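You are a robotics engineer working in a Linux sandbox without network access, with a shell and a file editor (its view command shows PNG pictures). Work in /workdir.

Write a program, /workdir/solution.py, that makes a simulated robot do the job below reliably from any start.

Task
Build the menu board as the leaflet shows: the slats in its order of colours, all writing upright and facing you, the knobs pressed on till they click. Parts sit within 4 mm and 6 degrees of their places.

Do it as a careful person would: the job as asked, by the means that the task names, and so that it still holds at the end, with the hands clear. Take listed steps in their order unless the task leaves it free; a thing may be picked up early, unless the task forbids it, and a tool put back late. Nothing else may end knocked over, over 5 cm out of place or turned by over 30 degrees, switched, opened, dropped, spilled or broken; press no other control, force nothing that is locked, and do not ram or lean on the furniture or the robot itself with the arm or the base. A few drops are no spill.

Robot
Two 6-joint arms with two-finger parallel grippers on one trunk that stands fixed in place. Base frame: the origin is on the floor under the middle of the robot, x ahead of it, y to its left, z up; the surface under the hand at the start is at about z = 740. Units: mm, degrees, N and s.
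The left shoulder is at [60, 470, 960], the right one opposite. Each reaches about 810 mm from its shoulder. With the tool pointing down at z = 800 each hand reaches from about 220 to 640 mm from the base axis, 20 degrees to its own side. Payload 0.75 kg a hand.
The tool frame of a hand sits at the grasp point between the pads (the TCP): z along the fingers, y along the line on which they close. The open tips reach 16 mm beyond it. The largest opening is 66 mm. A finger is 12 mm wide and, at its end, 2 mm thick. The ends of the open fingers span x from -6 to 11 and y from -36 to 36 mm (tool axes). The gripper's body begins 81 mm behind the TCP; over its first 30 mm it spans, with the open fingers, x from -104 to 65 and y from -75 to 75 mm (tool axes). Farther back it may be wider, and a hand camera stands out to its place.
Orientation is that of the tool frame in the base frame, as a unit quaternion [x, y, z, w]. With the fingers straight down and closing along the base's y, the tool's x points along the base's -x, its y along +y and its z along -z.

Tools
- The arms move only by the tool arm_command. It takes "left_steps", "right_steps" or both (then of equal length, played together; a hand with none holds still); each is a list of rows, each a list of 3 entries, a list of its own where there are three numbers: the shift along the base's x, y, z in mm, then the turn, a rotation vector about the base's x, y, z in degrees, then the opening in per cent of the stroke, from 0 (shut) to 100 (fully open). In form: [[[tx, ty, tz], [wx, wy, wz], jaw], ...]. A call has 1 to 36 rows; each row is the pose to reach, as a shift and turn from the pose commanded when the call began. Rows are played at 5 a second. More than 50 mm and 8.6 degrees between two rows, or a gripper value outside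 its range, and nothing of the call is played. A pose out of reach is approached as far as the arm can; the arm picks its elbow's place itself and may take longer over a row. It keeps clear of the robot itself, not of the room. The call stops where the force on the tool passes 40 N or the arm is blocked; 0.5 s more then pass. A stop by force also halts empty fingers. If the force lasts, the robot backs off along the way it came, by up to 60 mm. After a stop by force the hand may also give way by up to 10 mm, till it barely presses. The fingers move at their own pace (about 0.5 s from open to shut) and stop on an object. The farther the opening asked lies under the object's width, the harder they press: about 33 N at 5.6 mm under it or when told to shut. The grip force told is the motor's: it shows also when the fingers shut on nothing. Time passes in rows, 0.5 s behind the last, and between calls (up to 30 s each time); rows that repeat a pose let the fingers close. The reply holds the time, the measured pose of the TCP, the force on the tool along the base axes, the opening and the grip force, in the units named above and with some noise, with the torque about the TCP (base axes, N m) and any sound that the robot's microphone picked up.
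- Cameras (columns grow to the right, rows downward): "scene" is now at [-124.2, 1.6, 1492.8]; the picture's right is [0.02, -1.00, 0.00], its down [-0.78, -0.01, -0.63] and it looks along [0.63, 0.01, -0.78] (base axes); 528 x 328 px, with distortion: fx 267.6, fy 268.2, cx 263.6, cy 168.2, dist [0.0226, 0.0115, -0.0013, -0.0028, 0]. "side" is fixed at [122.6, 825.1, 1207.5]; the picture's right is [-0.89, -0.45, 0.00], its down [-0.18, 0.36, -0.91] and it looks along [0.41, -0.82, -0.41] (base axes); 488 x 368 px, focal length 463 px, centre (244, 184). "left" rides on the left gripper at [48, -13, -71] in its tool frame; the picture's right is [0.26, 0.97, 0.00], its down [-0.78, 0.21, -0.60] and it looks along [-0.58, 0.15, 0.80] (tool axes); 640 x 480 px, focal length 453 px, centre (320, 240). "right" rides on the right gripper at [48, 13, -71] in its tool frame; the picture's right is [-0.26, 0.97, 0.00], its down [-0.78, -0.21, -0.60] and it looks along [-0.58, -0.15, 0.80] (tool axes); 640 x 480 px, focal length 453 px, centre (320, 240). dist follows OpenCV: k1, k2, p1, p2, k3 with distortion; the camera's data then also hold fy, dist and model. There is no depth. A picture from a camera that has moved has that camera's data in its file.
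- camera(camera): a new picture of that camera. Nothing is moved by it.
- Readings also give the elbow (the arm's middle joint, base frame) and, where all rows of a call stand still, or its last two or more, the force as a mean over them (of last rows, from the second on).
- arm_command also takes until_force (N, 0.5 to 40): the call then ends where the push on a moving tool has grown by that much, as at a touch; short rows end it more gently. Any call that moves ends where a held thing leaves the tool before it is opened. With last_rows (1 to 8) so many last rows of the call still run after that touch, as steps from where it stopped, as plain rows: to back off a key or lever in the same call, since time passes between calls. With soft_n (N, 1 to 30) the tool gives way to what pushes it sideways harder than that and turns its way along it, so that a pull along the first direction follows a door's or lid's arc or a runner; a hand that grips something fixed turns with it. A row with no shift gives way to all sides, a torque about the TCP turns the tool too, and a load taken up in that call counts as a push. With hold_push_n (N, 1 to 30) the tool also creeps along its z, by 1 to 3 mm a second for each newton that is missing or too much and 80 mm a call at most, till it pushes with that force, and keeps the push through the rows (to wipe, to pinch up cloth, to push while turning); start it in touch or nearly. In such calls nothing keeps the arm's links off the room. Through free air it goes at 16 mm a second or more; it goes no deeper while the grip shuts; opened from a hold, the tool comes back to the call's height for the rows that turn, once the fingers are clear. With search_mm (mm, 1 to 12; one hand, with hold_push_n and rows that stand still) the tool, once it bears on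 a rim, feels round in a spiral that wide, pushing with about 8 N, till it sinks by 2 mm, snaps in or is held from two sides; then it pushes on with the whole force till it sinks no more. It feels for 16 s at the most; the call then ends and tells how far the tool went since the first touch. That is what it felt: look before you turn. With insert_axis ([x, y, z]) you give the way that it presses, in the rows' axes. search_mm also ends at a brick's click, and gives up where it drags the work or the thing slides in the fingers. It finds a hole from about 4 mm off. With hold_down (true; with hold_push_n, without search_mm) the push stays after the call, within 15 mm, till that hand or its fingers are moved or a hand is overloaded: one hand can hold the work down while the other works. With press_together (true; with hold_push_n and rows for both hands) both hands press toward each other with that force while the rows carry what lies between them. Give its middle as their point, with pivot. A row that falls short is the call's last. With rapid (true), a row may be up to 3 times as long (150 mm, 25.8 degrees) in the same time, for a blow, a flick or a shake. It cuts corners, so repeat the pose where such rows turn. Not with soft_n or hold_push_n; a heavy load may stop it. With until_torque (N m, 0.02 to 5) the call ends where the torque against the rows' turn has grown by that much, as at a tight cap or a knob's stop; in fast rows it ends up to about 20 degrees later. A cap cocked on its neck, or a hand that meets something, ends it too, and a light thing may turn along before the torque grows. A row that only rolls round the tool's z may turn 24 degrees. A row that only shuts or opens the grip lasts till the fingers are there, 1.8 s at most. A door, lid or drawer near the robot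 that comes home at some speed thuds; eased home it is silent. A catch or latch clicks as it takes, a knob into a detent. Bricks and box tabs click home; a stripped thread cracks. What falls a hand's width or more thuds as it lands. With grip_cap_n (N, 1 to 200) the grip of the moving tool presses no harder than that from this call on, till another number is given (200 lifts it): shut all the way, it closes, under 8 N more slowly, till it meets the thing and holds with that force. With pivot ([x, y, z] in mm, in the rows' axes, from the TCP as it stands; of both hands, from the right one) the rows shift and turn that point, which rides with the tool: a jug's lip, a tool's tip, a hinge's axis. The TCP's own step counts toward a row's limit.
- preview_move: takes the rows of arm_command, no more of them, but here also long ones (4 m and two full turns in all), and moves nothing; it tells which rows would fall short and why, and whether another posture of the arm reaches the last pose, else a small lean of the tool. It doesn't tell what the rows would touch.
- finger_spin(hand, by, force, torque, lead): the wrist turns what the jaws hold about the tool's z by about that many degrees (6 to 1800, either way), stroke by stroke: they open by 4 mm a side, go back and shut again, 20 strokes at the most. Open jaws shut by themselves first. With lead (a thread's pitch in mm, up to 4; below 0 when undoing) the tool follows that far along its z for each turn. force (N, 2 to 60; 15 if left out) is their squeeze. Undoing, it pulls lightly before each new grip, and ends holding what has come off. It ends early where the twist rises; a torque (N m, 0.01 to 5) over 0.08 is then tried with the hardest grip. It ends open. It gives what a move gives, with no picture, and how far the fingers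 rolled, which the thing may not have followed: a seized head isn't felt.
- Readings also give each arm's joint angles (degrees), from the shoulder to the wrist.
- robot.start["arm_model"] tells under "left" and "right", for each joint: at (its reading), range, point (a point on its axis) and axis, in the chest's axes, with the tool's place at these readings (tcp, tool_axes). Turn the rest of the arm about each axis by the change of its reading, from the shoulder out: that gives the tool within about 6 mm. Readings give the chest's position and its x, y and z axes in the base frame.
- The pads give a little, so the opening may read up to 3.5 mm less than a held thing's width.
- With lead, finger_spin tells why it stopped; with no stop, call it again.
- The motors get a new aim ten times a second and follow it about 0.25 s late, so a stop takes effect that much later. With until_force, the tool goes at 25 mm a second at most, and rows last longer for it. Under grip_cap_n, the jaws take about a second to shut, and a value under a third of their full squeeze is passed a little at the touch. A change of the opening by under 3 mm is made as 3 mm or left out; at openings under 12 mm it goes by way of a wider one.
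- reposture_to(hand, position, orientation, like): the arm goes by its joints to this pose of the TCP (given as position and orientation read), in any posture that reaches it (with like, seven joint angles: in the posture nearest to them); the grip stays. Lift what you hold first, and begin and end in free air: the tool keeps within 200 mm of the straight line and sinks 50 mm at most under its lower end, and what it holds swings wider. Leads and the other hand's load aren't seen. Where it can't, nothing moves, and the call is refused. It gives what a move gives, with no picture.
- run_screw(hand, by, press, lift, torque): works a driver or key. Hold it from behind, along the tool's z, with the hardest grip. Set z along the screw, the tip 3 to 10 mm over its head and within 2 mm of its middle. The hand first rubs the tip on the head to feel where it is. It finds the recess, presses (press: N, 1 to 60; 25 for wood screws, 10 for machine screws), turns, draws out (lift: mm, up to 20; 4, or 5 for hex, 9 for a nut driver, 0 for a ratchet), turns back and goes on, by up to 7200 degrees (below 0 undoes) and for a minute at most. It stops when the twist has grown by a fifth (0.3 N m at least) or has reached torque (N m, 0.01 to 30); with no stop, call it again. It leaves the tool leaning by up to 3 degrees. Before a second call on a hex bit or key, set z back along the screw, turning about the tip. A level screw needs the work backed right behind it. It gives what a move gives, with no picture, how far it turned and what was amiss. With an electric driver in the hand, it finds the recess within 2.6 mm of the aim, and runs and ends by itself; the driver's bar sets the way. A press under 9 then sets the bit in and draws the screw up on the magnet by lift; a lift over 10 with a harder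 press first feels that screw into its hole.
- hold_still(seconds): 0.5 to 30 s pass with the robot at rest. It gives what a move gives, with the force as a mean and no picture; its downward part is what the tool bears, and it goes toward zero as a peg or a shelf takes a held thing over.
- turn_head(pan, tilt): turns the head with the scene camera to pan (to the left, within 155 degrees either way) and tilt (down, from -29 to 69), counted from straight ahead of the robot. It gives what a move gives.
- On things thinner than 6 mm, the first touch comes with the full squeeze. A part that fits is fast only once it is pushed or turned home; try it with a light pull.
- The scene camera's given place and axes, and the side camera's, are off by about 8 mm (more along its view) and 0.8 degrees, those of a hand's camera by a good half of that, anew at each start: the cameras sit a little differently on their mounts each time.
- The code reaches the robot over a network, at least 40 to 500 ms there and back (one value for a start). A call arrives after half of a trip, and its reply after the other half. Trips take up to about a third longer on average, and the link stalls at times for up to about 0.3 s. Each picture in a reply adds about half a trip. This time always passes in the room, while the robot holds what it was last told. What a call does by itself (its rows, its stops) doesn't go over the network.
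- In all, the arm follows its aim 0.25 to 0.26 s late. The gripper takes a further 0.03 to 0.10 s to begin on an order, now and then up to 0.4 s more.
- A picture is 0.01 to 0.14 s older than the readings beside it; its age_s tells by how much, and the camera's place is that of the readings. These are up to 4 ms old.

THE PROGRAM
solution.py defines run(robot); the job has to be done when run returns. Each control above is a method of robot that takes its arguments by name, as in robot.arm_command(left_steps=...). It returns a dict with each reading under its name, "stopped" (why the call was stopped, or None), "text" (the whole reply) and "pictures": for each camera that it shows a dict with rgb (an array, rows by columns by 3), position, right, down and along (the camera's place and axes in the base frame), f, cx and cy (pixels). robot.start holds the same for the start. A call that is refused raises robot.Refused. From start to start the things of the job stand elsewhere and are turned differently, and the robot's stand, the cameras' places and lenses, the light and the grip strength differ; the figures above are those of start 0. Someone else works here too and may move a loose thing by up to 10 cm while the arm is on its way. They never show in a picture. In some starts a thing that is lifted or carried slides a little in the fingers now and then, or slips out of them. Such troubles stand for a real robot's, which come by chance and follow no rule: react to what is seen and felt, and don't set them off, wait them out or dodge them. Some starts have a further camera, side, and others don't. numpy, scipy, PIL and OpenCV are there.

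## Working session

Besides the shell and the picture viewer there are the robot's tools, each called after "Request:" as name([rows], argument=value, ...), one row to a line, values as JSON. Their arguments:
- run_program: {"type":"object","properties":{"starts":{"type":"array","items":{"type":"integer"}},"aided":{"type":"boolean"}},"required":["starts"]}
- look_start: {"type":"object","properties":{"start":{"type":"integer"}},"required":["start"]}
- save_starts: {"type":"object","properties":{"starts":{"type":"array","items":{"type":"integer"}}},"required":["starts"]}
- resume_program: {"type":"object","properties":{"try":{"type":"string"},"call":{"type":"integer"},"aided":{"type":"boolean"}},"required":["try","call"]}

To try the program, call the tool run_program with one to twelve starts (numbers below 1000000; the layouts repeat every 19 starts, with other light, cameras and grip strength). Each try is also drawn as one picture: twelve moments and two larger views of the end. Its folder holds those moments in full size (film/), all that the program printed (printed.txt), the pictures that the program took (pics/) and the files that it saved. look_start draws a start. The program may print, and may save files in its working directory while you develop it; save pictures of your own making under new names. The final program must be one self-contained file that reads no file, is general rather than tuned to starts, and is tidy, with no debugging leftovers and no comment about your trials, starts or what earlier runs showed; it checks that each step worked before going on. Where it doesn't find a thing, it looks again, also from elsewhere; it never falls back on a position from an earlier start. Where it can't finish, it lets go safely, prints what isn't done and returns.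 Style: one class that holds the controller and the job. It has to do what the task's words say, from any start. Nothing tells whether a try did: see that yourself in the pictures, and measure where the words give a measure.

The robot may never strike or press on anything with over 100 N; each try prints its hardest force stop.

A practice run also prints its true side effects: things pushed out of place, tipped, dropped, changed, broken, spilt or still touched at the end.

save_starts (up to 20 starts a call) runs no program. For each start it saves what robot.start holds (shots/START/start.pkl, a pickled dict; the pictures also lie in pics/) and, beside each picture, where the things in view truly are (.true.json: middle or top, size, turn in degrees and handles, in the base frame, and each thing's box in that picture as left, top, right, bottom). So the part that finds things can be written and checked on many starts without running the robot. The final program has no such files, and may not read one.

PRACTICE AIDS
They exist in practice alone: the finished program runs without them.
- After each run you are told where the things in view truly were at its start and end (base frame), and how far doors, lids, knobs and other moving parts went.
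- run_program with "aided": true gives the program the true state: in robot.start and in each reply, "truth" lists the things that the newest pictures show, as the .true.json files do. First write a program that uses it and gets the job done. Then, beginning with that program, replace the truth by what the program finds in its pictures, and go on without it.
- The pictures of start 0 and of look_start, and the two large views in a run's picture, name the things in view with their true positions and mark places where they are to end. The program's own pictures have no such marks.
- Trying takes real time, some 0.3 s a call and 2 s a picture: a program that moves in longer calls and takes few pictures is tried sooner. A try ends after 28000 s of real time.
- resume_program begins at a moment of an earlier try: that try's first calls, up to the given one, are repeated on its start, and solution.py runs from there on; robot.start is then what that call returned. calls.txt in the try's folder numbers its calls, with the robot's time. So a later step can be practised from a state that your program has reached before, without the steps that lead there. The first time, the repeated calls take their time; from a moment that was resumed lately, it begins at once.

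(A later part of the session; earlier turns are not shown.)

```bash
cd /workdir; cat src/f_foot.py src/z_run.py; cat dev/build.py dev/e12.py dev/res.sh
```

```text
    # ------------------------------------------------------------ the foot

    FLOOR = grid(range(0, 1000, 5), range(-700, 700, 5), TABLE + 10)
    FOOTPRINT = grid(np.linspace(-150, 150, 16), np.linspace(-45, 45, 6), 0)

    @staticmethod
    def least(room, points):
        """The least value of a map over FLOOR under each stack of points."""
        cells = ((points[..., :2] - (0, -700)) / 5).round().astype(int).clip(0, (199, 279))
        return room.reshape(200, 280)[cells[..., 0], cells[..., 1]].min(-1)

    def drags(self):
        """Yields ways to drag the foot to where it faces the robot, cheapest first, as lists of steps."""
        T, small = self.where(self.foot), [self.rail, *self.knobs]
        fixed = np.minimum(self.room_at(self.FLOOR, [thing for thing in self.things if thing not in (self.foot, *small)]), self.FLOOR[:, 0] - 180)
        maps = [fixed] + [self.room_at(self.FLOOR, [thing]) for thing in small]
        margins = [min(14, self.least(room, apply(T, self.FOOTPRINT)) - 1) for room in maps]
        pinches = [Record(hand=hand, end=end, grip=pads @ frame(np.negative(TIPS)), cost=9 + 2 * (pads[2, 2] > -0.999))
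                   for hand in self.hands for end in (-1, 1) for pads in fan((140.35 * end, 0, 6.5), (90, -90), (-8, 0, 8))]
        waves, seen = collections.defaultdict(dict), set()

        def queue(cost, before, pose, pinch):
            key = (pose[0] // 20, pose[1] // 20, round(pose[2] / (2.5 * DEG)) % 144, pinch)
            if key not in seen:
                waves[cost].setdefault(key, Record(pose=pose, pinch=pinch, before=before, swept=before.swept if before else (), paid=False))
        queue(0, None, (T[0, 3], T[1, 3], heading(T)), None)
        while waves:
            cost = min(waves)
            wave = collections.defaultdict(list)
            for key, step in waves.pop(cost).items():
                if key not in seen:
                    wave[step.pinch].append((key, step))
            for key, step in wave.pop("site", ()):
                seen.add(key)
                way = [step.before]
                while way[0].before:
                    way.insert(0, way[0].before)
                yield way
            for key, step in wave.pop(None, ()):
                seen.add(key)
                x, y, yaw = step.pose
                if abs(wrap(yaw + np.pi / 2)) < 3.5 * DEG and x > self.front + 10:
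                    queue(cost + 1 + int(((x - 385) / (14 if x > 385 else 22)) ** 2 + (y / 20) ** 2), step, step.pose, "site")
                for pinch in pinches:
                    queue(cost + pinch.cost, step, step.pose, pinch)
            for pinch, members in wave.items():
                seen.update(key for key, _ in members)
                poses, before = (np.array(values) for values in zip(*((step.pose, step.before.pose) for _, step in members)))
                frames = on_table(*poses.T, 15)
                points = np.concatenate([apply(frames, self.FOOTPRINT), apply(on_table(*(poses + before).T / 2, 15), self.FOOTPRINT)], 1)
                blocked = np.array([self.least(room, points) < margin for room, margin in zip(maps, margins)])
                q = self.joints(pinch.hand, frames @ pinch.grip)
                leap = np.abs(q - self.joints(pinch.hand, on_table(*before.T, 15) @ pinch.grip)).max(1)
                free = np.flatnonzero(~blocked[0] & (slack(q) > 5 * DEG) & (leap < 1) & (poses[:, 0] > self.front))
                for i in free[self.clearance(pinch.hand, q[free], 27, [self.foot, *small], alone=True) > 9] if len(free) else ():
                    step = members[i][1]
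                    hit = tuple(thing for thing, touched in zip(small, blocked[1:, i]) if touched and thing not in step.swept)
                    step.swept, then, yaw = step.swept + hit, cost + 1 + 12 * len(hit), step.pose[2]
                    spins = [round(yaw / (15 * DEG) + way) * 15 * DEG - yaw for way in (-0.6, 0.6)]
                    for drive, spin in ((-25, 0), (25, 0), (0, spins[0]), (0, spins[1])):
                        queue(then, step, wheeled(step.pose, pinch.end, drive, spin), pinch)
                    queue(then, step, step.pose, None)

    def track_foot(self, hand, held):
        """Looks where the pinched foot has got to."""
        T = self.where(hand.tool) @ inv(held)
        self.attach(self.foot, None, on_table(T[0, 3], T[1, 3], heading(T), 15), spread(0, 0))
        self.loosen(self.foot, spread((2, 2, 0.5), (0.3, 0.3, 3)), self.where(self.foot) @ frame(held[:3, 3]))
        if not self.saw(self.look(hand), self.foot) or hand.gap < 14:
            self.foot.sure = False
            raise Failed("the foot doesn't follow the hand")

    def drag(self, way):
        """Pinches the wall between the foot's end and its hole, and goes along the way as far as this pinch does."""
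        pinch = way[1].pinch
        hand, poses = pinch.hand, [step.pose for step in itertools.takewhile(lambda step: step.pinch, way[2:])]
        self.park(self.other(hand))
        self.close_on(hand, self.foot, pinch.grip, 19.3, 27)
        held = inv(self.where(self.foot)) @ self.where(hand.tool)

        def go(poses):
            tools = np.concatenate([self.where(hand.tool)[None], on_table(*np.transpose(poses), 15) @ held])
            self.follow(hand, self.joints(hand, np.vstack([between(a, b, np.arange(1, 7) / 6) for a, b in zip(tools, tools[1:])])), learn=False)
            self.track_foot(hand, held)
            print("   drag", np.array(poses[-1]) / (1, 1, DEG), show(self.where(self.foot)), self.reading[hand.name + "_ft_force"])
        for first in range(0, len(poses), 4):
            go(poses[first:first + 4])
        aim = poses[-1]
        for _ in range(3):
            miss = wrap(poses[-1][2] - heading(self.where(self.foot)))
            if 1.4 * DEG < abs(miss) < 12 * DEG:
                aim = wheeled(aim, pinch.end, 0, miss)
                go([aim])
        self.glide(hand, self.where(self.foot) @ held, learn=False)
        self.set_gap(hand, 27)
        self.rise(hand, 50)
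        self.lay_flat(self.foot)
        self.sight(self.foot, hand)

    # ------------------------------------------------------------ the job

    def steps(self):
        """For each part in the leaflet's order: the things that will do, and the frames on the foot that they may take."""
        steps = [(self.posts, frame((x, 0, 88)) @ turn(Z, (0, np.pi))) for x in HOLES]
        for (level, paint), (kind, x) in itertools.product(enumerate(self.order), (("dish", -39.5), ("price", 84.5))):
            steps.append(([slat for slat in self.slats if (slat.kind, slat.paint) == (kind, paint)], frame([(x, 0, 31 + 32 * level)])))
        return steps + [([self.rail], frame([(0, 0, 157)]))] + [(self.knobs, frame((x, 0, 183)) @ turn(Z, np.arange(8) * np.pi / 4)) for x in HOLES]

    def way_to_fit(self, things, places, spare=3.5):
        """The best plan, or None, to fit one of these things."""
        entry = RIM[things[0].kind] - BOTTOM[things[0].kind] - places[0, 2, 3]
        plans = (self.way_to_move(thing, self.foot, places, entry, spare) for thing in things if thing.parent is not self.foot)
        return min(filter(None, plans), key=lambda plan: plan.cost, default=None)

    @contextlib.contextmanager
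    def in_thought(self):
        """What is rearranged within this is put back afterwards."""
        x, P, places = self.x.copy(), self.P.copy(), [(thing, thing.parent, thing.pose) for thing in self.things]
        try:
            yield
        finally:
            self.x, self.P = x, P
            for thing, parent, pose in places:
                thing.parent, thing.pose = parent, pose

    def rehearse(self, site, only=None):
        """The parts that couldn't be fitted with the foot at `site`; with `only`, no other part is tried."""
        stuck = []
        with self.in_thought():
            self.attach(self.foot, None, on_table(*site, 15), spread(0, 0))
            for things, places in self.steps()[len(self.fitted):]:
                if only in things:
                    return [] if self.way_to_fit([only], places) else [only]
                plan = None if only else self.way_to_fit(things, places)
                thing = plan.thing if plan else next(thing for thing in things if thing.parent is not self.foot)
                stuck += [] if plan else [thing]
                self.attach(thing, self.foot, places[0], spread(0, 0))
        return stuck

    def way_to_clear(self, thing, way):
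        """A plan, or None, to lay a part off the foot's way, on a spot from which it can be fitted later."""
        x, y = self.FLOOR.T[:2]
        room = np.minimum(self.room_at(self.FLOOR, [other for other in self.things if other is not thing]), np.minimum(x - self.front, 520 - np.abs(y)) + 18)
        with self.in_thought():
            for step in way:
                self.attach(self.foot, None, on_table(*step.pose, 15), spread(0, 0))
                room = np.minimum(room, self.room_at(self.FLOOR, [self.foot]) - 10)
        long = thing is self.rail
        spots = np.array(list(itertools.product(range(230, 620, 15), range(-510, 511, 15), np.arange(0, 360, 15 if long else 360) * DEG)))
        frames = on_table(*spots.T, STANDS[thing.kind])
        room = self.least(room, apply(frames, grid(range(-140, 141, 20), (-14, 14), 0) if long else grid((-11, 11), (-11, 11), 0)))
        reach = cdist(spots[:, :2], [hand.shoulder[:2, 3] for hand in self.hands]).min(1)
        far = np.linalg.norm(spots[:, :2] - self.where(thing)[:2, 3], axis=1)
        cost = np.where(room > 16, np.abs(reach - 400) / 8 + far / 30 - np.minimum(room, 45), np.inf)
        for _ in range(60):
            k = cost.argmin()
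            if np.isinf(cost[k]):
                break
            cost[(np.linalg.norm(spots[:, :2] - spots[k, :2], axis=1) < 40) & (np.abs(wrap(spots[:, 2] - spots[k, 2])) < 20 * DEG)] = np.inf
            plan = self.way_to_move(thing, None, frames[k] @ turn(Z, np.arange(1 if long else 8) * np.pi / 4), 0, 2)
            with self.in_thought():
                self.attach(thing, None, frames[k], spread(0, 0))
                if plan and not self.rehearse(way[-1].pose, thing):
                    return plan
        return None

    def next_move(self):
        """What brings the foot nearer to a site where the board can be built: an action with its plan, or None once it is there."""
        for way in itertools.islice(self.drags(), 25):
            stuck = self.rehearse(way[-1].pose)
            in_way = list(dict.fromkeys([*way[-1].swept, *stuck]))
            print("  way", len(way), np.array(way[-1].pose) / (1, 1, DEG), "strokes", sum(not s.pinch for s in way) - 1, [t.kind for t in way[-1].swept], [t.kind for t in stuck])
            if not in_way:
                return (self.drag, way) if len(way) > 1 else None
            if all(thing.kind in ("rail", "knob") for thing in in_way):
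                plan = next(filter(None, (self.way_to_clear(thing, way) for thing in in_way)), None)
                if plan:
                    return self.carry, plan
        raise Failed("no site for the foot")

    def begin_next(self):
        """Moves the foot, or what is in its way, till it faces the robot; after that, fits the next part."""
        self.review()
        move = None if self.fitted else self.next_move()
        if not move:
            things, places = self.steps()[len(self.fitted)]
            move = self.carry, self.way_to_fit(things, places, 1)
            if not move[1]:
                raise Failed(f"no way to fit the {things[0].kind}")
        move[0](move[1])

    def advance(self):
        """Does the next thing that the job needs."""
        laden = next((hand for hand in self.hands if hand.load), None)
        unchecked = next((thing for thing in self.group(self.foot)[1:] if thing not in self.fitted), None)
        knob = next((thing for thing in self.fitted if thing in self.knobs and thing not in self.pressed), None)
        if self.front is None:
            self.survey()
        elif laden and self.setbacks % 3 == 0:
            return self.put_back(laden)
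        elif laden:
            self.carry(laden.plan)
        elif unchecked:
            self.check_fit(unchecked)
        elif knob:
            self.pressed[knob] = bool(self.heard) or self.press(knob)
        else:
            self.begin_next()
        self.setbacks = 0

    def back_off(self, hand):
        """Gets a hand up and away after a failed step; a part that it has lost is looked for where it came from."""
        thing = hand.load
        if thing and not self.grips(hand, hand.plan.width):
            hand.load = None
            self.attach(thing, *hand.plan.home, spread((3, 3, 0.1), (0.3, 0.3, 2)))
            thing.sure = (thing.parent or thing).sure = False
        if not hand.load and hand.jaw == 0 and hand.gap > 3:
            self.set_gap(hand, hand.gap + 8)
        if self.clearance(hand, hand.q[None], alone=True)[0] < 25:
            self.rise(hand, 40)
        self.take_command(hand)

    def recover(self):
        """Gets the hands clear after a failed step, and looks at everything anew."""
        for step in (self.back_off, self.park):
            for hand in self.hands:
                step(hand)
        self.review()

    def attempt(self, step, *arguments):
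        """Runs a step, and tells whether it worked."""
        try:
            step(*arguments)
        except (Failed, self.robot.Refused) as trouble:
            print("Trouble:", trouble)
            self.setbacks += 1
            return False
        return True

    def build(self):
        """Works through the job, leaves the hands empty and clear, and says how far it got."""
        worked = True
        for _ in range(110):
            if len(self.pressed) < len(HOLES) and self.setbacks < 8:
                worked = (worked or self.attempt(self.recover)) and self.attempt(self.advance)
        for hand in self.hands:
            if hand.load and not self.attempt(self.put_back, hand) and hand.load:
                self.attempt(self.set_down, hand)
            if not self.attempt(self.park, hand) and self.attempt(self.back_off, hand):
                self.attempt(self.park, hand)
        missing = collections.Counter(part.kind for part in (*self.posts, *self.slats, self.rail, *self.knobs) if part not in self.fitted)
        undone = [f"{count} x {kind} not fitted" for kind, count in missing.items()] + ["a knob has not clicked"] * list(self.pressed.values()).count(False)
        print("Not done: " + "; ".join(undone) if undone else "The menu board is built.")


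def run(robot):
    MenuBoard(robot).build()
import sys,glob
parts=sorted(glob.glob('/workdir/src/[a-y]_*.py'))
s=''.join(open(p).read() for p in parts)
if len(sys.argv)>1: s+=open('/workdir/dev/harness.py').read()+open(sys.argv[1]).read()
else: s+=open('/workdir/src/z_run.py').read()
compile(s,'solution.py','exec')
open('/workdir/solution.py','w').write(s)
print(len(s.split('\n')),'lines')
def run(robot):
    instrument();m=MenuBoard(Spy(robot));m.build();report(m)
#!/bin/bash
# res.sh 027_start0/ck_0560.pkl [r]  : builds a program that resumes from a checkpoint
cat > /tmp/e_res.py <<F
def run(robot):
    instrument();m=restore(Spy(robot),'$1')
    if '$2'=='r':
        try: m.recover()
        except Failed as e: say('recover failed',e)
    m.build();report(m)
F
python3 /workdir/dev/build.py /tmp/e_res.py
```

```bash
cd /workdir; cat src/e_hand.py
```

```text
    # ------------------------------------------------------------ handling

    def look(self, hand=None):
        return self.study(self.picture(hand))

    def park(self, hand):
        if np.abs(hand.q - PARKED).max() > 6 * DEG:
            self.travel(hand, PARKED)

    def way_to_move(self, thing, base, places, entry, spare):
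        """The best plan, or None, to take the thing to one of the `places` on `base`, which it enters from `entry` mm above,
        with `spare` mm of room and as many degrees left to the joints."""
        pads, price, width = holds(thing.kind)
        goals = self.where(base) @ places
        start, grips, slat = self.where(thing), pads @ frame(np.negative(PADS)), thing in self.slats
        heights = np.linspace(entry + (55 if slat else 30), 0, 24 if slat else 4)
        needed = heights > entry - 32 if slat else heights >= 0
        options = []
        for hand in self.hands:
            over = self.joints(hand, (frame(np.outer(heights[needed][[0, -1]], Z))[:, None, None] @ goals[:, None] @ grips).reshape(-1, 4, 4))
            over = over.reshape(2, len(goals), -1, 6)
            for skew in {"post": [0], "rail": range(-16, 17, 4)}.get(thing.kind, range(-8, 9, 4)):
                takes = start @ pads @ turn(X, skew * DEG) @ frame(np.negative(PADS))
                q = np.array([self.joints(hand, frame(lift * Z) @ takes) for lift in (0, 45)])
                cost = (strain(q).sum(0) + strain(over).sum(0)) / 4 + 3 * abs(skew) + 50 * (1 + grips[:, 2, 2]) + price
                cost = cost + self.random.uniform(0, 4 * self.setbacks, len(grips))
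                options += [(cost[k, i], hand, k, i, takes[i], q[:, i]) for k, i in np.argwhere(np.minimum(slack(q).min(0), slack(over).min(0)) > spare * DEG)]
        best, at_goal, at_start = None, {}, {}
        for cost, hand, k, i, take, q in sorted(options, key=lambda option: option[0])[:600]:
            if best and cost > best.cost:
                break
            if q.tobytes() not in at_start:
                at_start[q.tobytes()] = self.clearance(hand, q, width + 18, laden=False, alone=True).min()
            room_at_start = at_start[q.tobytes()]
            if room_at_start > spare and (hand, k, i) not in at_goal:
                column = self.joints(hand, frame(np.outer(heights, Z)) @ goals[k] @ grips[i])
                room = self.clearance(hand, column, width + 9, [thing], laden=False, alone=True)
                at_goal[hand, k, i] = np.minimum.accumulate(np.where(slack(column) > 0, room, 0))
            if room_at_start > spare and at_goal[hand, k, i][needed][-1] > 3:
                low = heights[at_goal[hand, k, i] > 3][-1]
                cost += 0.5 * low + 1.5 * max(7 - room_at_start, 0)
                if not best or cost < best.cost:
                    best = Record(cost=cost, thing=thing, hand=hand, base=base, place=places[k], grip=grips[i], take=inv(start) @ take,
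                                  width=width, entry=entry, top=heights[0], low=low)
        return best

    def spot(self, view, thing):
        """Matches a thing, and what it stands in, near where it was. Where it shows next to no outline itself, the things that it is
        together with stand in for it. From so near one hole looks like the next, so a wider search waits for a view from farther off."""
        root = thing.parent or thing
        for shift, angle in ((1.5, 0.7), (8, 4)):
            self.loosen(root, spread((shift, shift, 0), (0, 0, angle)))
            if shift > 2 and not self.setbacks:
                break
            plain = self.study(view).matched.get(thing, (0, 0))[1] > 25
            if root not in view.slid and any(self.saw(view, member) for member in ([thing] if plain else self.group(root))):
                return
        root.sure = thing.sure = False
        raise Failed(f"the {thing.kind} isn't where it was")

    def close_on(self, hand, thing, grip, width, opening):
        """Brings the open hand down on the thing, looking on the way, and shuts it."""
        self.set_gap(hand, opening)
        hover = 85 if thing.kind == "post" else 55
        self.travel(hand, self.joints(hand, (frame(hover * Z) @ self.where(thing) @ grip)[None])[0], 15)
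        self.loosen(thing, spread((1, 0.5, 0), (0, 0, 0.4)))
        for height in (hover - 28, 11):
            view = self.picture(hand)
            if height == 11 or len(self.expected_edges(view, self.group(thing.parent or thing), self.x).owner) > 25:  # a leaning hand sees it late
                self.spot(view, thing)
            self.glide(hand, frame(height * Z) @ self.where(thing) @ grip)
        self.glide(hand, self.where(thing) @ grip, learn=thing is not self.foot)
        self.set_gap(hand, 0)
        if not self.grips(hand, width):
            raise Failed(f"the fingers missed the {thing.kind}")

    @staticmethod
    def grips(hand, width):
        return -3.5 < hand.gap - width < 2.5

    def take(self, plan):
        """Closes the hand on the thing and lifts it."""
        hand, thing = plan.hand, plan.thing
        self.close_on(hand, thing, plan.take, plan.width, plan.width + 18)
        tool, rack = self.where(hand.tool), thing.parent
        plan.home = rack, inv(self.where(rack)) @ self.where(thing)
        self.attach(thing, hand.tool, self.squared(inv(tool) @ self.where(thing), plan.grip), spread(0.2, 0.2))
        self.loosen(thing, spread((1, 0.2, 1), (0.2, 1, 0.3)), tool @ frame(PADS))
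        if rack:
            self.loosen(rack, spread((2.5, 2.5, 0), (0, 0, 1.2)))
        hand.load, hand.plan, self.heard = thing, plan, ""
        self.rise(hand, 45)
        self.check_load(hand)

    @staticmethod
    def squared(pose, grip):
        """The pose in the hand that a thing at `pose` takes once the flat pads have centred it."""
        error = frame(np.negative(PADS)) @ pose @ grip @ frame(PADS)
        return frame(PADS) @ frame(error[:3, 3] * (1, 0, 1), rot(rotvec(error[:3, :3]) * Y)) @ frame(np.negative(PADS)) @ inv(grip)

    def check_load(self, hand):
        """Feels that the thing is still held, and looks how it sits in the fingers now. A long slide must fit clearly better than none."""
        view, thing = self.picture(hand), hand.load
        if not self.grips(hand, hand.plan.width):
            raise Failed(f"the {thing.kind} has slipped out")

        def good_after(slide, pivot):
            self.loosen(thing, spread((slide, 0.05, slide), (0.05, pivot, 0.05)), self.where(hand.tool) @ frame(PADS))
            return self.study(view).matched.get(thing, (0,))[0]
        unmoved = good_after(0.4, 0.7)
        for slide, pivot in ((3, 4), (13 if thing.kind == "post" else 7, 10)):
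            if not self.saw(view, thing):
                before = self.x.copy(), self.P.copy(), dict(view.matched)
                if good_after(slide, pivot) < 1.3 * unmoved + 4 or not self.saw(view, thing):
                    self.x, self.P, view.matched = before
        return view

    def over(self, plan, height):
        """The tool's frame that brings its load so high over its place."""
        return frame(height * Z) @ self.where(plan.base) @ plan.place @ inv(self.where(plan.thing)) @ self.where(plan.hand.tool)

    def feel_way(self, hand, goal, entry, aside):
        """Sinks the load in small steps, kept over its seat; tells whether it went past the rim."""
        thing, bottom = hand.load, frame(BOTTOM[hand.load.kind] * Z)
        rim = (goal @ bottom)[:3, 3] + (*aside, entry)
        ordered = (self.where(thing) @ bottom)[2, 3] - rim[2]
        for _ in range(16):
            T = self.where(thing) @ bottom
            error = T[:3, 3] - rim
            if error[2] < -3.5 or (ordered < -6 and error[2] < -2.2):
                return True
            if ordered < -7:
                break
            step = 0.6 if 1 < error[2] < 4.5 and np.hypot(*error[:2]) > 0.7 else 2.2
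            yaw = 0.0 if thing.kind == "knob" else wrap(heading(goal) - heading(T))
            self.inch(hand, T[:3, 3], (*(-0.65 * error[:2]), -step), 0.6 * yaw)
            ordered = min(ordered, max(error[2], 0) + 2) - step if error[2] > 1.5 else ordered - step
        return False

    def seat(self, plan):
        """Lowers the load into its place, trying a little aside where it meets the rim."""
        hand, thing, base = plan.hand, plan.thing, plan.base
        if thing in self.slats:
            self.glide(hand, self.over(plan, plan.entry + 43))
        for attempt in range(10):
            self.glide(hand, self.over(plan, plan.entry + 16))
            self.check_load(hand)
            self.glide(hand, self.over(plan, plan.entry + 8))
            aside = self.where(base)[:2, :2] @ (0.7 * np.sqrt(attempt) * np.array([1.3 * np.cos(2.6 * attempt), 0.8 * np.sin(2.6 * attempt)]))
            if self.feel_way(hand, self.where(base) @ plan.place, plan.entry, aside):
                self.check_load(hand)
                T = inv(self.where(base) @ plan.place) @ self.where(thing)
                if T[2, 2] > np.cos(2.5 * DEG) and T[2, 3] < plan.entry - 1.5:
                    self.glide(hand, self.over(plan, plan.low or -3), step=5, learn=False)
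                    return
            self.rise(hand, 22)
            self.check_load(hand)
        base.sure = False
        raise Failed(f"the {thing.kind} doesn't go in")

    def lay_flat(self, thing):
        """The thing is now taken to stand on the table where it is."""
        T = self.where(thing)
        self.attach(thing, None, on_table(T[0, 3], T[1, 3], heading(T), STANDS[thing.kind]), spread((3, 3, 0.1), (0.05, 0.05, 2 * (thing not in self.knobs))))

    def sight(self, thing, hand, limit=np.inf):
        """Looks at a thing from where the hand is, then from elsewhere; tells whether it is within `limit` mm of where it was left."""
        for attempt in range(3):
            view = self.view_of(apply(self.where(thing), corners_of(thing.solids)), 200, low=25) if attempt else self.look(hand)
            x, y, z = self.x[thing.slot][:3]
            if self.saw(view, thing) and max(abs(x), abs(y), z) < limit:
                return
        (thing.parent or thing).sure = False
        raise Failed(f"the {thing.kind} isn't where it was put")

    def carry(self, plan):
        """Takes a part to its place, which is on the foot, in a rack or on the table."""
        hand, thing, base = plan.hand, plan.thing, plan.base
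        self.park(self.other(hand))
        if not hand.load:
            self.take(plan)
        self.travel(hand, self.joints(hand, self.over(plan, plan.top)[None])[0], 15)
        view = self.check_load(hand)
        if base:
            shown = [self.saw(view, member) for member in self.group(base) if view.matched.get(member, (0, 0))[1] > 25]
            if shown and not any(shown):
                self.spot(view, base)
            self.seat(plan)
        else:
            for height in (10, -2):
                self.glide(hand, self.over(plan, height), step=5, learn=height > 0)
        self.set_gap(hand, plan.width + 9)
        hand.load = None
        if base:
            self.attach(thing, base, plan.place, spread((0.6, 0.5, 3), (0.3, 0.7, 1.5 if thing.kind == "post" else 0.2)))
        else:
            self.lay_flat(thing)
        self.rise(hand, plan.top - plan.low)
        if base is not self.foot:
            self.sight(thing, hand)

    def rise(self, hand, height):
        """Raises the hand straight, as far as the arm reaches."""
        frames = frame(np.outer(np.linspace(0, height, int(height / 12) + 2)[1:], Z)) @ self.where(hand.tool)
        path = self.joints(hand, frames)
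        path = path[np.minimum.accumulate(slack(path)) > -3 * DEG]
        if len(path):
            self.follow(hand, path, learn=False)

    def check_fit(self, thing):
        """Sees that a part which has been let go on the foot sits in its place."""
        self.sight(thing, min(self.hands, key=lambda hand: apart(self.where(hand.tool), self.where(thing))[0]), 3)
        self.attach(thing, self.foot, thing.pose, spread((0.5, 0.4, 0.2), (0.15, 0.15, 1.5 if thing.kind == "post" else 0.2)))
        self.fitted.append(thing)

    def put_back(self, hand):
        """Returns the load to where it came from."""
        plan = hand.plan
        plan.base, plan.place = plan.home
        plan.entry = {"post": 20, "dish": 10, "price": 10}.get(plan.thing.kind, 0)
        plan.top, plan.low = plan.entry + 55, 0
        self.carry(plan)

    def set_down(self, hand):
        """Lowers the load onto whatever is under it, and lets go."""
        path = self.joints(hand, frame(np.outer(np.arange(0, -400, -4), Z)) @ self.where(hand.tool))
        path = path[np.minimum.accumulate(np.minimum(self.clearance(hand, path), slack(path))) > 0]
        if len(path):
            self.follow(hand, path[(len(path) - 1) % 4::4])
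        self.set_gap(hand, hand.gap + 10)
        self.attach(hand.load, None, self.where(hand.load), spread(0, 0))
        hand.load = None
        self.rise(hand, 60)

    def press(self, knob):
        """Pushes on a knob with shut fingertips, harder step by step, and tells whether it clicked."""
        pads = fan((0, 0, 12.6), range(0, 360, 15), range(-40, 41, 10))
        corner = np.c_[TIPS[0] - 5 * np.sign(pads[:, 2, 0].round(3)), np.tile(TIPS[1:], (len(pads), 1))]
        tools, options = pads @ frame(-corner), []
        for hand in self.hands:
            q = np.array([self.joints(hand, frame(height * Z) @ self.where(knob) @ tools) for height in (-10, 40)])
            free = (slack(q).min(0) > 2 * DEG) & (self.clearance(hand, q[1], 0, alone=True) > 15)
            cost = strain(q).mean(0) + 150 * (1 + tools[:, 2, 2]) + self.random.uniform(0, 4 * self.setbacks, len(tools))
            options += [(cost[i], hand, tools[i], corner[i]) for i in np.flatnonzero(free)]
        if not options:
            raise Failed("no hand can press the knob")
        _, hand, tool, tip = min(options, key=lambda option: option[0])
        self.park(self.other(hand))
        self.set_gap(hand, 0)
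        self.travel(hand, self.joints(hand, (frame(35 * Z) @ self.where(knob) @ tool)[None])[0], 15)
        self.look(hand)
        for height in (10, 1):
            self.glide(hand, frame(height * Z) @ self.where(knob) @ tool, step=5, learn=height > 5)
        touch, commands = self.where(hand.tool), []
        while not self.heard and len(commands) < 16 and np.linalg.norm(self.reading[hand.name + "_ft_force"]) < 37:
            now = self.where(hand.tool)
            error = (apply(now, [tip]) - apply(touch, [tip]))[0]
            commands.append(hand.command)
            about = frame(apply(hand.command, [tip])[0])
            self.send(hand, [frame((-0.8 * error[0], -0.8 * error[1], -4)) @ about @ frame(R=rot(0.6 * rotvec(touch[:3, :3] @ now[:3, :3].T))) @ inv(about) @ hand.command] * 3)
            print("   press", len(commands), error, self.reading[hand.name + "_ft_force"], self.heard)
        self.send(hand, commands[::-1])
        self.rise(hand, 40)
        if not self.heard and self.setbacks < 3:
            raise Failed("a knob didn't click")
        return bool(self.heard)
```

```bash
cd /workdir; cat src/b_est.py src/c_find.py
```

```text
class MenuBoard:
    """The controller and the job."""

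    def __init__(self, robot):
        self.robot = robot
        self.reading, self.heard = robot.start, ""
        self.x, self.P = np.zeros(0), np.zeros((0, 0))
        self.things, self.greys = [], {"scene": [], "left": [], "right": []}
        self.random = np.random.default_rng(0)
        self.scene = self.node("scene", None, np.eye(4), spread((6, 6, 12), 0.8))
        self.left, self.right = self.hands = [self.make_hand(name) for name in ("left", "right")]
        self.make_things()
        self.order = self.front = None
        self.fitted, self.pressed, self.setbacks = [], {}, 0

    # ------------------------------------------------------------ estimates

    def node(self, kind, parent, pose, sigma, **more):
        """A frame that rides on `parent`, with its own errors among the filter's unknowns."""
        n = len(self.x)
        self.x, self.P = np.pad(self.x, (0, len(sigma))), np.pad(self.P, (0, len(sigma)))
        node = Record(kind=kind, parent=parent, pose=pose, slot=slice(n, len(self.x)), **more)
        self.loosen(node, sigma)
        return node

    def make_hand(self, name):
        shoulder = np.add(self.reading["chest position"], self.reading["arm_model"][name]["point"][1])
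        hand = Record(name=name, shoulder=frame(shoulder), side=1 if name == "right" else -1, load=None, plan=None, visited=[], jaw=100.0)
        hand.base = self.node("base", None, hand.shoulder, spread(5, (0.5, 0.5, 0.1)))
        joint_errors = np.r_[np.array([1.2, 1.2, 1.5, 3, 3, 3, 0.1, 2, 2, 4, 4, 1]) * DEG, 1.5, 1.5]
        hand.arm = self.node("arm", hand.base, None, joint_errors, hand=hand)
        hand.tool = self.node("tool", hand.arm, np.eye(4), self.WANDER, solids=[], hand=hand)
        mount = inv(self.read_pose(hand)) @ camera_frame(self.reading["pictures"][name])
        hand.camera = self.node("camera", hand.tool, mount, spread((4.5, 4.5, 7), 0.5))
        hand.command, hand.way = self.read_pose(hand), np.zeros(6)
        hand.drag = np.array([[0, -0.3, -0.5, 0, 0, 0], [0.25, 0.6, 0.45, 0.12, 0.1, 0.3], [0, -1, -0.3, -0.5, -0.5, 0]]).T * DEG
        hand.drag_doubt = np.array([np.diag(np.square([0.6, 0.12, 1.0]))] * 6)
        hand.q, hand.gap = self.read_joints(hand), self.reading[name + "_finger_gap"]
        return hand

    WANDER = spread(0.6, 0.13)

    def loosen(self, node, sigma, about=None):
        """Adds doubt along and about the node's own axes, or those of the frame `about` in the room."""
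        A = np.diag(sigma) if about is None else adjoint(inv(self.where(node)) @ about) * sigma
        self.P[node.slot, node.slot] += A @ A.T

    def attach(self, thing, parent, pose, sigma):
        """From now on the thing rides on `parent` (None: the room) at `pose`."""
        thing.parent, thing.pose = parent, pose
        self.x[thing.slot] = self.P[thing.slot] = self.P[:, thing.slot] = 0
        self.loosen(thing, sigma)

    def add(self, kind, parent, pose, sigma, paint=None):
        return self.node(kind, parent, pose, sigma, solids=shape(kind, paint), paint=paint, sure=False)

    def locate(self, node, x):
        """The node's frame in the room, and its twist per unknown."""
        if node is None:
            return np.eye(4), np.zeros((6, len(x)))
        T, J = self.locate(node.parent, x)
        error = x[node.slot]
        if node.kind == "arm":
            q = node.hand.q[None]
            levers = weight_levers(q + error[:6])[0]
            tool, points, axes = (value[0] for value in forward(q + error[:6] + error[6:12] * levers, error[12:]))
            twists = np.c_[np.cross(points, axes), axes]
            lengths = np.c_[np.diff(points[1:4], axis=0) / FOREARM, np.zeros((2, 3))]
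            J[:, node.slot] = adjoint(T) @ np.vstack([twists, twists * levers[:, None], lengths]).T
            return T @ tool, J
        T = T @ node.pose
        J[:, node.slot] = adjoint(T @ frame(error[:3]))
        return T @ frame(error[:3], rot(error[3:])), J

    def where(self, node):
        return self.locate(node, self.x)[0]

    def doubt(self, thing, other):
        """The largest standard deviation, in mm, of the thing's corners against another node."""
        (T, J), (_, K) = self.locate(thing, self.x), self.locate(other, self.x)
        corners = apply(T, corners_of(thing.solids))
        motion = np.concatenate([np.broadcast_to(np.eye(3), (len(corners), 3, 3)), np.cross(corners[:, None], np.eye(3))], 2)
        return np.sqrt(np.einsum("nij,jk,nik->ni", motion, (J - K) @ self.P @ (J - K).T, motion).max())

    def read_pose(self, hand):
        return frame(self.reading[hand.name + "_position"], Rotation.from_quat(self.reading[hand.name + "_orientation"]).as_matrix())

    def read_joints(self, hand):
        return inverse(inv(hand.shoulder) @ self.read_pose(hand)[None])[0]

    def moved_to(self, hand, q):
        """Takes new joint readings. What the arm's model leaves unexplained fades with the way gone."""
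        keep = np.exp(-0.02 - np.linalg.norm((q - hand.q) / (np.array([15, 15, 15, 40, 40, 40]) * DEG)))
        slot = hand.tool.slot
        self.x[slot] *= keep
        self.P[slot] *= keep
        self.P[:, slot] *= keep
        self.loosen(hand.tool, self.WANDER * np.sqrt(1 - keep ** 2))
        hand.q = q

    # ------------------------------------------------------------ seeing

    def picture(self, hand=None):
        """A new picture from a hand's camera or, with no hand, from the head's."""
        name = hand.name if hand else "scene"
        if hand:
            self.take_reading(self.robot.hold_still(seconds=0.5))
            hand.tool.solids = finger_shapes(hand.gap)
        data = self.robot.camera(camera=name)["pictures"][name]
        if not hand:
            self.scene.pose = camera_frame(data)
        camera = hand.camera if hand else self.scene
        view = Record(hand=hand, camera=camera, T=self.where(camera), size=data["rgb"].shape[1::-1], rgb=data["rgb"].astype(np.float32),
                      f=np.array([data["f"], data.get("fy", data["f"])]), centre=np.array([data["cx"], data["cy"]]) - 0.5, dist=data.get("dist"),
                      spacing=6 if hand else 2.5, fingers=[hand.tool] if hand else [], matched={}, slid=set())
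        self.greys[name].append(colour_cast(view))
        view.maps = paint_maps(view.rgb, np.median([grey for grey in self.greys[name] if np.isfinite(grey).all()] or [(0, 0)], axis=0))
        return view

    def expected_edges(self, view, things, x):
        """The outline points that these things should show, each in its thing's frame."""
        view.T = self.locate(view.camera, x)[0]
        everything = self.things + view.fingers
        frames = [self.locate(thing, x)[0] for thing in everything]
        placed = [(body, T) for thing, T in zip(everything, frames) for body in thing.solids]
        owners = np.array([k for k, thing in enumerate(everything) for _ in thing.solids], int)
        wanted = np.array([things.index(thing) if thing in things else -1 for thing in everything], int)
        edges = outline(view, placed, view.spacing)
        owner = owners[edges.solid]
        edges.owner = wanted[owner]
        edges.local = np.einsum("nj,nji->ni", edges.points - np.array(frames)[owner, :3, 3], np.array(frames)[owner, :3, :3])
        return some(edges, (edges.owner >= 0) & ~self.hidden_by_robot(view, edges.points))

    def hidden_by_robot(self, view, points):
        balls = [self.arm_balls(hand, hand.q[None])[0] for hand in self.hands if hand is not view.hand]
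        eye = view.T[:3, 3]
        stand = cast(eye, points - eye, [(self.STAND, np.eye(4))])[0] < 1
        return stand | behind_balls(eye, points, np.vstack(balls) + (0, 0, 0, 2.5), 150)

    def predict(self, view, things, edges, x):
        """The outline points' pixels, and how they move per unknown, (n, 2, unknowns)."""
        view.T, camera = self.locate(view.camera, x)
        px, motion = np.zeros((len(edges.owner), 2)), np.zeros((len(edges.owner), 2, len(x)))
        for k in np.unique(edges.owner):
            T, J = self.locate(things[k], x)
            points = apply(T, edges.local[edges.owner == k])
            px[edges.owner == k], motion[edges.owner == k] = project(view, points)[0], pixel_motion(view, points) @ (J - camera)
        return px, motion

    def line_up(self, view, things, edges):
        """A first guess for the unknowns: the best contrast on a grid along the three most doubtful directions."""
        edges = some(edges, slice(None, None, len(edges.owner) // 120 + 1))
        px, motion = self.predict(view, things, edges, self.x)
        A = np.einsum("ni,nij->nj", edges.normal, motion)
        power, modes = np.linalg.eigh(A @ self.P @ A.T)
        directions = self.P @ A.T @ modes[:, -3:] / np.sqrt(np.maximum(power[-3:], 1e-9))
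        pixels = np.sqrt(np.maximum(power[-3:], 0) / len(A))
        step = max(view.spacing / 2, np.prod(6 * pixels + 1) ** (1 / 3) / 32)
        trials = np.array(list(itertools.product(*(np.linspace(-3, 3, 2 * int(3 * p / step) + 1) * (3 * p > step) for p in pixels))))
        trials = trials[(trials ** 2).sum(1) < 14]
        moved = px.astype(np.float32) + (trials @ (motion @ directions).reshape(-1, 3).T).reshape(len(trials), -1, 2).astype(np.float32)
        score = contrast(view, edges, moved, 1.2 * step).mean(1) - 0.004 * (trials ** 2).sum(1)
        return self.x + directions @ trials[score.argmax()]

    def match(self, view, things):
        """Fits the things' outlines to the picture, and learns from those that then lie on their edges."""
        edges = self.expected_edges(view, things, self.x)
        if len(edges.owner) < 10:
            return
        x, trusted = self.line_up(view, things, edges), np.ones(len(things), bool)
        for stage, reach in enumerate((12, 9, 6, 4, 3, 3, 3)):
            if stage in (0, 3):
                edges = self.expected_edges(view, things, x)
                if len(edges.owner) < 10:
                    return
            px, motion = self.predict(view, things, edges, x)
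            A = np.einsum("ni,nij->nj", edges.normal, motion)
            noise = np.hypot(0.4, 0.15 * view.f[0] / edges.depth)
            reach = max(3, reach * view.spacing / 6)
            offset = edge_offsets(view, edges, px, np.minimum(reach, 3 + 3 * np.sqrt(((A @ self.P) * A).sum(1))))
            count = np.bincount(edges.owner, minlength=len(things))
            if stage == 5:
                hit = np.abs(offset) < 0.3 + 2 * noise
                along = motion[np.arange(len(A)), :, np.array([thing.slot.start for thing in things])[edges.owner]]
                ends = np.abs((along * edges.normal).sum(1)) > 0.6 * np.linalg.norm(along, axis=1)
                good, slid = np.bincount(edges.owner, hit, len(things)), np.bincount(edges.owner, ends * (0.3 - hit), len(things)) > 2
                trusted = (good >= 10) & (good >= 0.6 * count) & ~slid  # a thing moved along itself still fits with its long edges
                view.slid = view.slid.difference(things).union(itertools.compress(things, slid))
                view.matched.update({thing: (good[k], count[k], trusted[k]) for k, thing in enumerate(things)})
            use = ~np.isnan(offset) & trusted[edges.owner]
            A, share, scale = A[use], np.minimum(1, 30 / count[edges.owner[use]]), np.maximum(noise[use], (reach - 2) / 3)
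            target = offset[use] + A @ (x - self.x)
            for _ in range(3):
                weight = share / scale ** 2 / (1 + ((target - A @ (x - self.x)) / (1.5 * scale)) ** 2)
                P = np.linalg.solve(np.eye(len(x)) + self.P @ (A.T * weight) @ A, self.P)
                x = self.x + P @ (A.T @ (weight * target))
        self.x, self.P = x, (P + P.T) / 2
        view.T = self.where(view.camera)

    def saw(self, view, thing):
        return view.matched.get(thing, (0, 0, False))[2]

    def study(self, view):
        """Matches all things in the picture together, then singly those that didn't fit."""
        self.match(view, self.things)
        for thing in self.things:
            if view.matched.get(thing, (0, 11))[1] > 10 and not self.saw(view, thing):
                self.match(view, [thing])
        return view


    # ------------------------------------------------------------ finding

    def make_things(self):
        """Everything that the job needs. A thing joins self.things when it has been found."""
        def loose(kind):
            return self.add(kind, None, frame(TABLE * Z) @ turn(Z, -np.pi / 2) @ standing(kind), spread(0, 0), TINTED)
        self.leaflet, self.foot, self.rail = (loose(kind) for kind in ("leaflet", "foot", "rail"))
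        self.knobs = [loose("knob") for _ in HOLES]
        self.racks = {kind: loose(kind + " rack") for kind in ("dish", "post", "price")}
        self.posts = [self.add("post", self.racks["post"], frame((0, y, 99)), spread((1, 1, 0.1), (0.3, 0.3, 1.5))) for y in (-80, 0, 80)]
        self.slats = [self.add(kind, self.racks[kind], frame((0, y, 21)), spread((2, 0.7, 0.2), (0.7, 0.1, 0.5)), TINTED)
                      for kind in ("dish", "price") for y in SLOTS]
        self.unsearched = np.ones(len(self.PATCHES))

    def wanted(self):
        """The things on the table that the rest of the job needs."""
        racks = [rack for rack in self.racks.values() if len(self.group(rack)) > 1]
        return [self.leaflet] * (not self.order) + [thing for thing in (*racks, self.foot, self.rail, *self.knobs) if thing.parent is None]

    def group(self, thing):
        """The thing and what it holds."""
        return [thing] + [part for part in (*self.posts, *self.slats, self.rail, *self.knobs) if part.parent is thing]

    def forget(self, thing):
        for member in self.group(thing):
            self.things.remove(member)
            member.sure = False

    def placed(self, things):
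        return [(body, T) for thing, T in zip(things, map(self.where, things)) for body in thing.solids]

    def shown(self, view, points, reach=1.0):
        """Which points lie in the picture with nothing before them."""
        eye, shown = view.T[:3, 3], in_picture(view, *project(view, points))
        shown[shown] = cast(eye, points[shown] - eye, self.placed(self.things + view.fingers))[0] > reach
        shown[shown] = ~self.hidden_by_robot(view, points[shown])
        return shown

    def find(self, thing, view, spots):
        """Searches the picture for a thing that stands on one of these spots."""
        group, rest, small = self.group(thing), standing(thing.kind), thing.kind == "knob"
        placed = [(body, rest @ inv(self.where(thing)) @ T) for body, T in self.placed(group)]
        spots = spots[self.shown(view, spots + rest[:3, 3])]
        if len(spots):
            paint = pixels_at(view, cv2.dilate(view.maps[DARK if small else TINTED], np.ones((3 if small else int(3 * view.spacing),) * 2)), spots + rest[:3, 3])
            spots = spots[paint - (np.quantile(paint, 0.3) if small else 0) > 0.6]
        if not len(spots):
            return False
        swing = {"knob": 0, "leaflet": 30, "foot": 90, "rail": 90}.get(thing.kind, 60)
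        turns = heading(self.where(thing)) + np.arange(-swing, swing + 1, 6) * DEG
        scores, guesses = scan(view, placed, spots, turns, 6), [(0, None)]
        for _ in range(7):
            i, k = np.unravel_index(scores.argmax(), scores.shape)
            near, fine = spots[i] + grid(range(-8, 9, 2), range(-8, 9, 2), 0), turns[k] + np.arange(-4.5, -4 if small else 5, 1.5) * DEG
            score = scan(view, placed, near, fine, 2.5)
            T = frame(near[score.max(1).argmax()], rot(fine[score.max(0).argmax()] * Z))
            if self.shown(view, apply(T @ rest, [0 * Z]), 1.01).all():
                guesses.append((score.max(), T))
            scores[np.linalg.norm(spots - spots[i], axis=1) < 25] = -1
        score, T = max(guesses, key=lambda guess: guess[0])
        print("GUESS", thing.kind, np.sort(np.round([g[0] for g in guesses], 2))[::-1][:4], score and T[:2, 3], score and round(heading(T) / DEG))
        if score < (0.88 if small else 0.35 if thing is self.foot and self.fitted else 0.55):
            return False
        self.attach(thing, None, T @ rest, spread(0, 0))
        self.loosen(thing, spread((60, 60, 0.1), (0.05, 0.05, 0.1 if small else 12)), T)
        if thing is self.leaflet:
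            self.loosen(thing, spread((0, 0, 3), (2, 0.3, 0)))
        self.things += group
        edges = self.expected_edges(view, group, self.x)
        A = np.einsum("ni,nij->nj", edges.normal, self.predict(view, group, edges, self.x)[1])
        self.P = np.linalg.solve(np.eye(len(self.x)) + self.P @ A.T @ A * (view.spacing * len(A) + 1) ** -1 * 8, self.P)
        return True

    def tell_ends(self, thing, view):
        """Turns the estimate of the foot or the rail round if its middle hole shows on the other side."""
        T, top = self.where(thing), STANDS[thing.kind] + 0.1
        spots = [apply(T, grid((x - 2, x, x + 2), (-2, 0, 2), top)) for x in (HOLES[1], -HOLES[1])]
        if self.saw(view, thing) and self.shown(view, np.vstack(spots), 0.995).all():
            here, there = (pixels_at(view, view.maps[DARK], points).mean() for points in spots)
            if there > here + 0.4:
                half, slot = np.array([-1, -1, 1, -1, -1, 1]), thing.slot
                thing.pose = thing.pose @ turn(Z, np.pi)
                self.x[slot] *= half
                self.P[slot] *= half[:, None]
                self.P[:, slot] *= half
            return abs(there - here) > 0.4
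        return False

    def colours_at(self, view, patches):
        """The slats' four colours in the order that best explains four patches of points, and its lead over the next best."""
        strength = np.array([pixels_at(view, view.maps, points).sum(1) / max(len(points), 5) for points in patches])
        second, best = sorted((strength[range(4), order].sum(), order) for order in itertools.permutations(COLOURS))[-2:]
        return best[1], best[0] - second[0]

    def tell_colours(self, rack, view):
        slats = self.group(rack)[1:]
        patches = [apply(self.where(slat), np.linspace(-0.9, 0.9, 15)[:, None] * slat.solids[0].half * X + 14 * Z) for slat in slats]
        order, lead = self.colours_at(view, [points[self.shown(view, points, 0.97)] for points in patches])
        print("COLOURS", order, round(lead, 2))
        for thing, paint in zip([rack] + slats, (WOOD, *order)) if lead > 0.8 else ():
            thing.paint, thing.solids = paint, shape(thing.kind, paint)
        return lead > 0.8

    def read_leaflet(self, view):
        bands = [apply(self.where(self.leaflet), band) for band in BANDS]
        order, lead = self.colours_at(view, [points[self.shown(view, points, 0.98)] for points in bands])
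        print("ORDER", order, round(lead, 2))
        self.order = order if lead > 0.7 else None
        return lead > 0.7

    def confirm(self, thing, view):
        """Whether a hand's picture bears a find out, and shows what else has to be known of it."""
        if thing.kind == "post rack":
            for member in self.group(thing):
                member.sure = member.sure or self.saw(view, member)
            return all(member.sure for member in self.group(thing)[1:])
        if not self.saw(view, thing):
            return False
        if thing is self.leaflet:
            return self.read_leaflet(view)
        if thing.kind in ("foot", "rail") and len(self.group(thing)) == 1:
            return self.tell_ends(thing, view)
        return thing.kind not in ("dish rack", "price rack") or thing.paint == WOOD or self.tell_colours(thing, view)

    def landmarks(self, thing):
        """The points of a thing that a good view shows."""
        if thing is self.leaflet:
            return apply(self.where(thing), [*BANDS[0][::5], *BANDS[3][::5], (-90, -1, 0), (0, -1, 0), (90, -1, 0)])
        points = corners_of(thing.solids)[1::2]
        return apply(self.where(thing), np.vstack([points, [(x, 0, points[0, 2]) for x in (-45, 45)]]) if thing.kind in ("foot", "rail") else points)

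    def view_of(self, points, distance, hands=None, margin=25, low=40):
        """Brings a free hand's camera to where it sees the points, and studies its picture."""
        for hand in hands or sorted(self.hands, key=lambda hand: (bool(hand.load), np.linalg.norm(hand.shoulder[:3, 3] - points.mean(0)))):
            self.park(self.other(hand))
            for q in itertools.chain.from_iterable(self.viewpoints(hand, points, distance * k, margin, low)[:2] for k in (1, 1.4, 1.9)):
                try:
                    path = self.route(hand, q, margin)
                except Failed:
                    continue
                self.follow(hand, path[(len(path) - 1) % 3::3])
                hand.visited.append(q)
                view = self.picture(hand)
                if len(hand.visited) < 3:
                    self.match(view, view.fingers)
                return self.study(view)
        return self.study(self.picture())

    def take_in(self, view):
        """Looks in a picture for all that is missing, and confirms earlier finds."""
        for thing in self.wanted():
            if thing not in self.things and self.find(thing, view, self.SPOTS) and view.hand:
                self.match(view, self.group(thing))
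            if thing in self.things and view.hand and not thing.sure:
                thing.sure = self.confirm(thing, view)
        self.unsearched[self.shown(view, self.PATCHES)] *= 0.05 if view.hand else 0.2

    SPOTS, PATCHES = grid(range(170, 880, 6), range(-590, 560, 6)), grid(range(200, 720, 20), range(-560, 520, 20), TABLE + 13)

    def take_stock(self):
        """Looks on, from elsewhere each time, till every loose thing has been found and confirmed."""
        misses = collections.Counter()
        for _ in range(30):
            doubtful = next((thing for thing in self.wanted() if thing in self.things and not thing.sure), None)
            if doubtful:
                view = self.view_of(self.landmarks(doubtful), 170 if doubtful.kind == "knob" else 280)
                self.take_in(view)
                misses[doubtful] += 1
                if not doubtful.sure and misses[doubtful] % (1 if doubtful.kind == "knob" else 3) == 0:
                    self.forget(doubtful)
                    self.take_in(view)
            elif all(thing.sure for thing in self.wanted()):
                return
            else:
                near = cdist(self.PATCHES, self.PATCHES) < 110
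                weight = self.unsearched * (self.room_at(self.PATCHES, self.things) > 8)
                chosen = near[(near @ weight).argmax()]
                self.unsearched[chosen] *= 0.6
                self.take_in(self.view_of(self.PATCHES[chosen & (weight >= weight[chosen].mean())], 300, low=55))
        raise Failed("not found: " + ", ".join(thing.kind for thing in self.wanted() if not thing.sure))

    def review(self):
        """Checks from the head that things are still where they were, and finds those that aren't."""
        view = self.look()
        for thing in self.wanted():
            good, count, _ = np.sum([view.matched.get(member, (0, 0, 0)) for member in self.group(thing)], axis=0)
            if thing in self.things and count > (5 if thing in self.knobs else 20) and good < 0.3 * count:
                print("   GONE", thing.kind, good, count)
                self.forget(thing)
        self.unsearched[:] = 1
        self.take_in(view)
        self.take_stock()

    def survey(self):
        """Finds everything from the head, then views it with each hand from several sides, which also calibrates the arms."""
        for hand in self.hands:
            self.take_command(hand)
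            self.match(self.picture(hand), [hand.tool])
        for hand in self.hands:
            self.park(hand)
        self.take_in(self.picture())
        for hand in self.hands:
            for k in range(6):
                large = [thing for thing in (*self.racks.values(), self.foot, self.rail) if thing in self.things]
                large.sort(key=lambda thing: hand.side * self.where(thing)[1, 3])
                points = self.landmarks(large[k % min(len(large), 3)]) if large else self.PATCHES[self.PATCHES[:, 1] * hand.side < 0]
                self.take_in(self.view_of(points, 350 if k < 2 else 260, [hand], 30, 55 if k < 2 else 45))
        self.take_stock()
        self.front = min(apply(self.where(thing), corners_of(thing.solids))[:, 0].min() for thing in self.things)  # the table reaches at least this near
```

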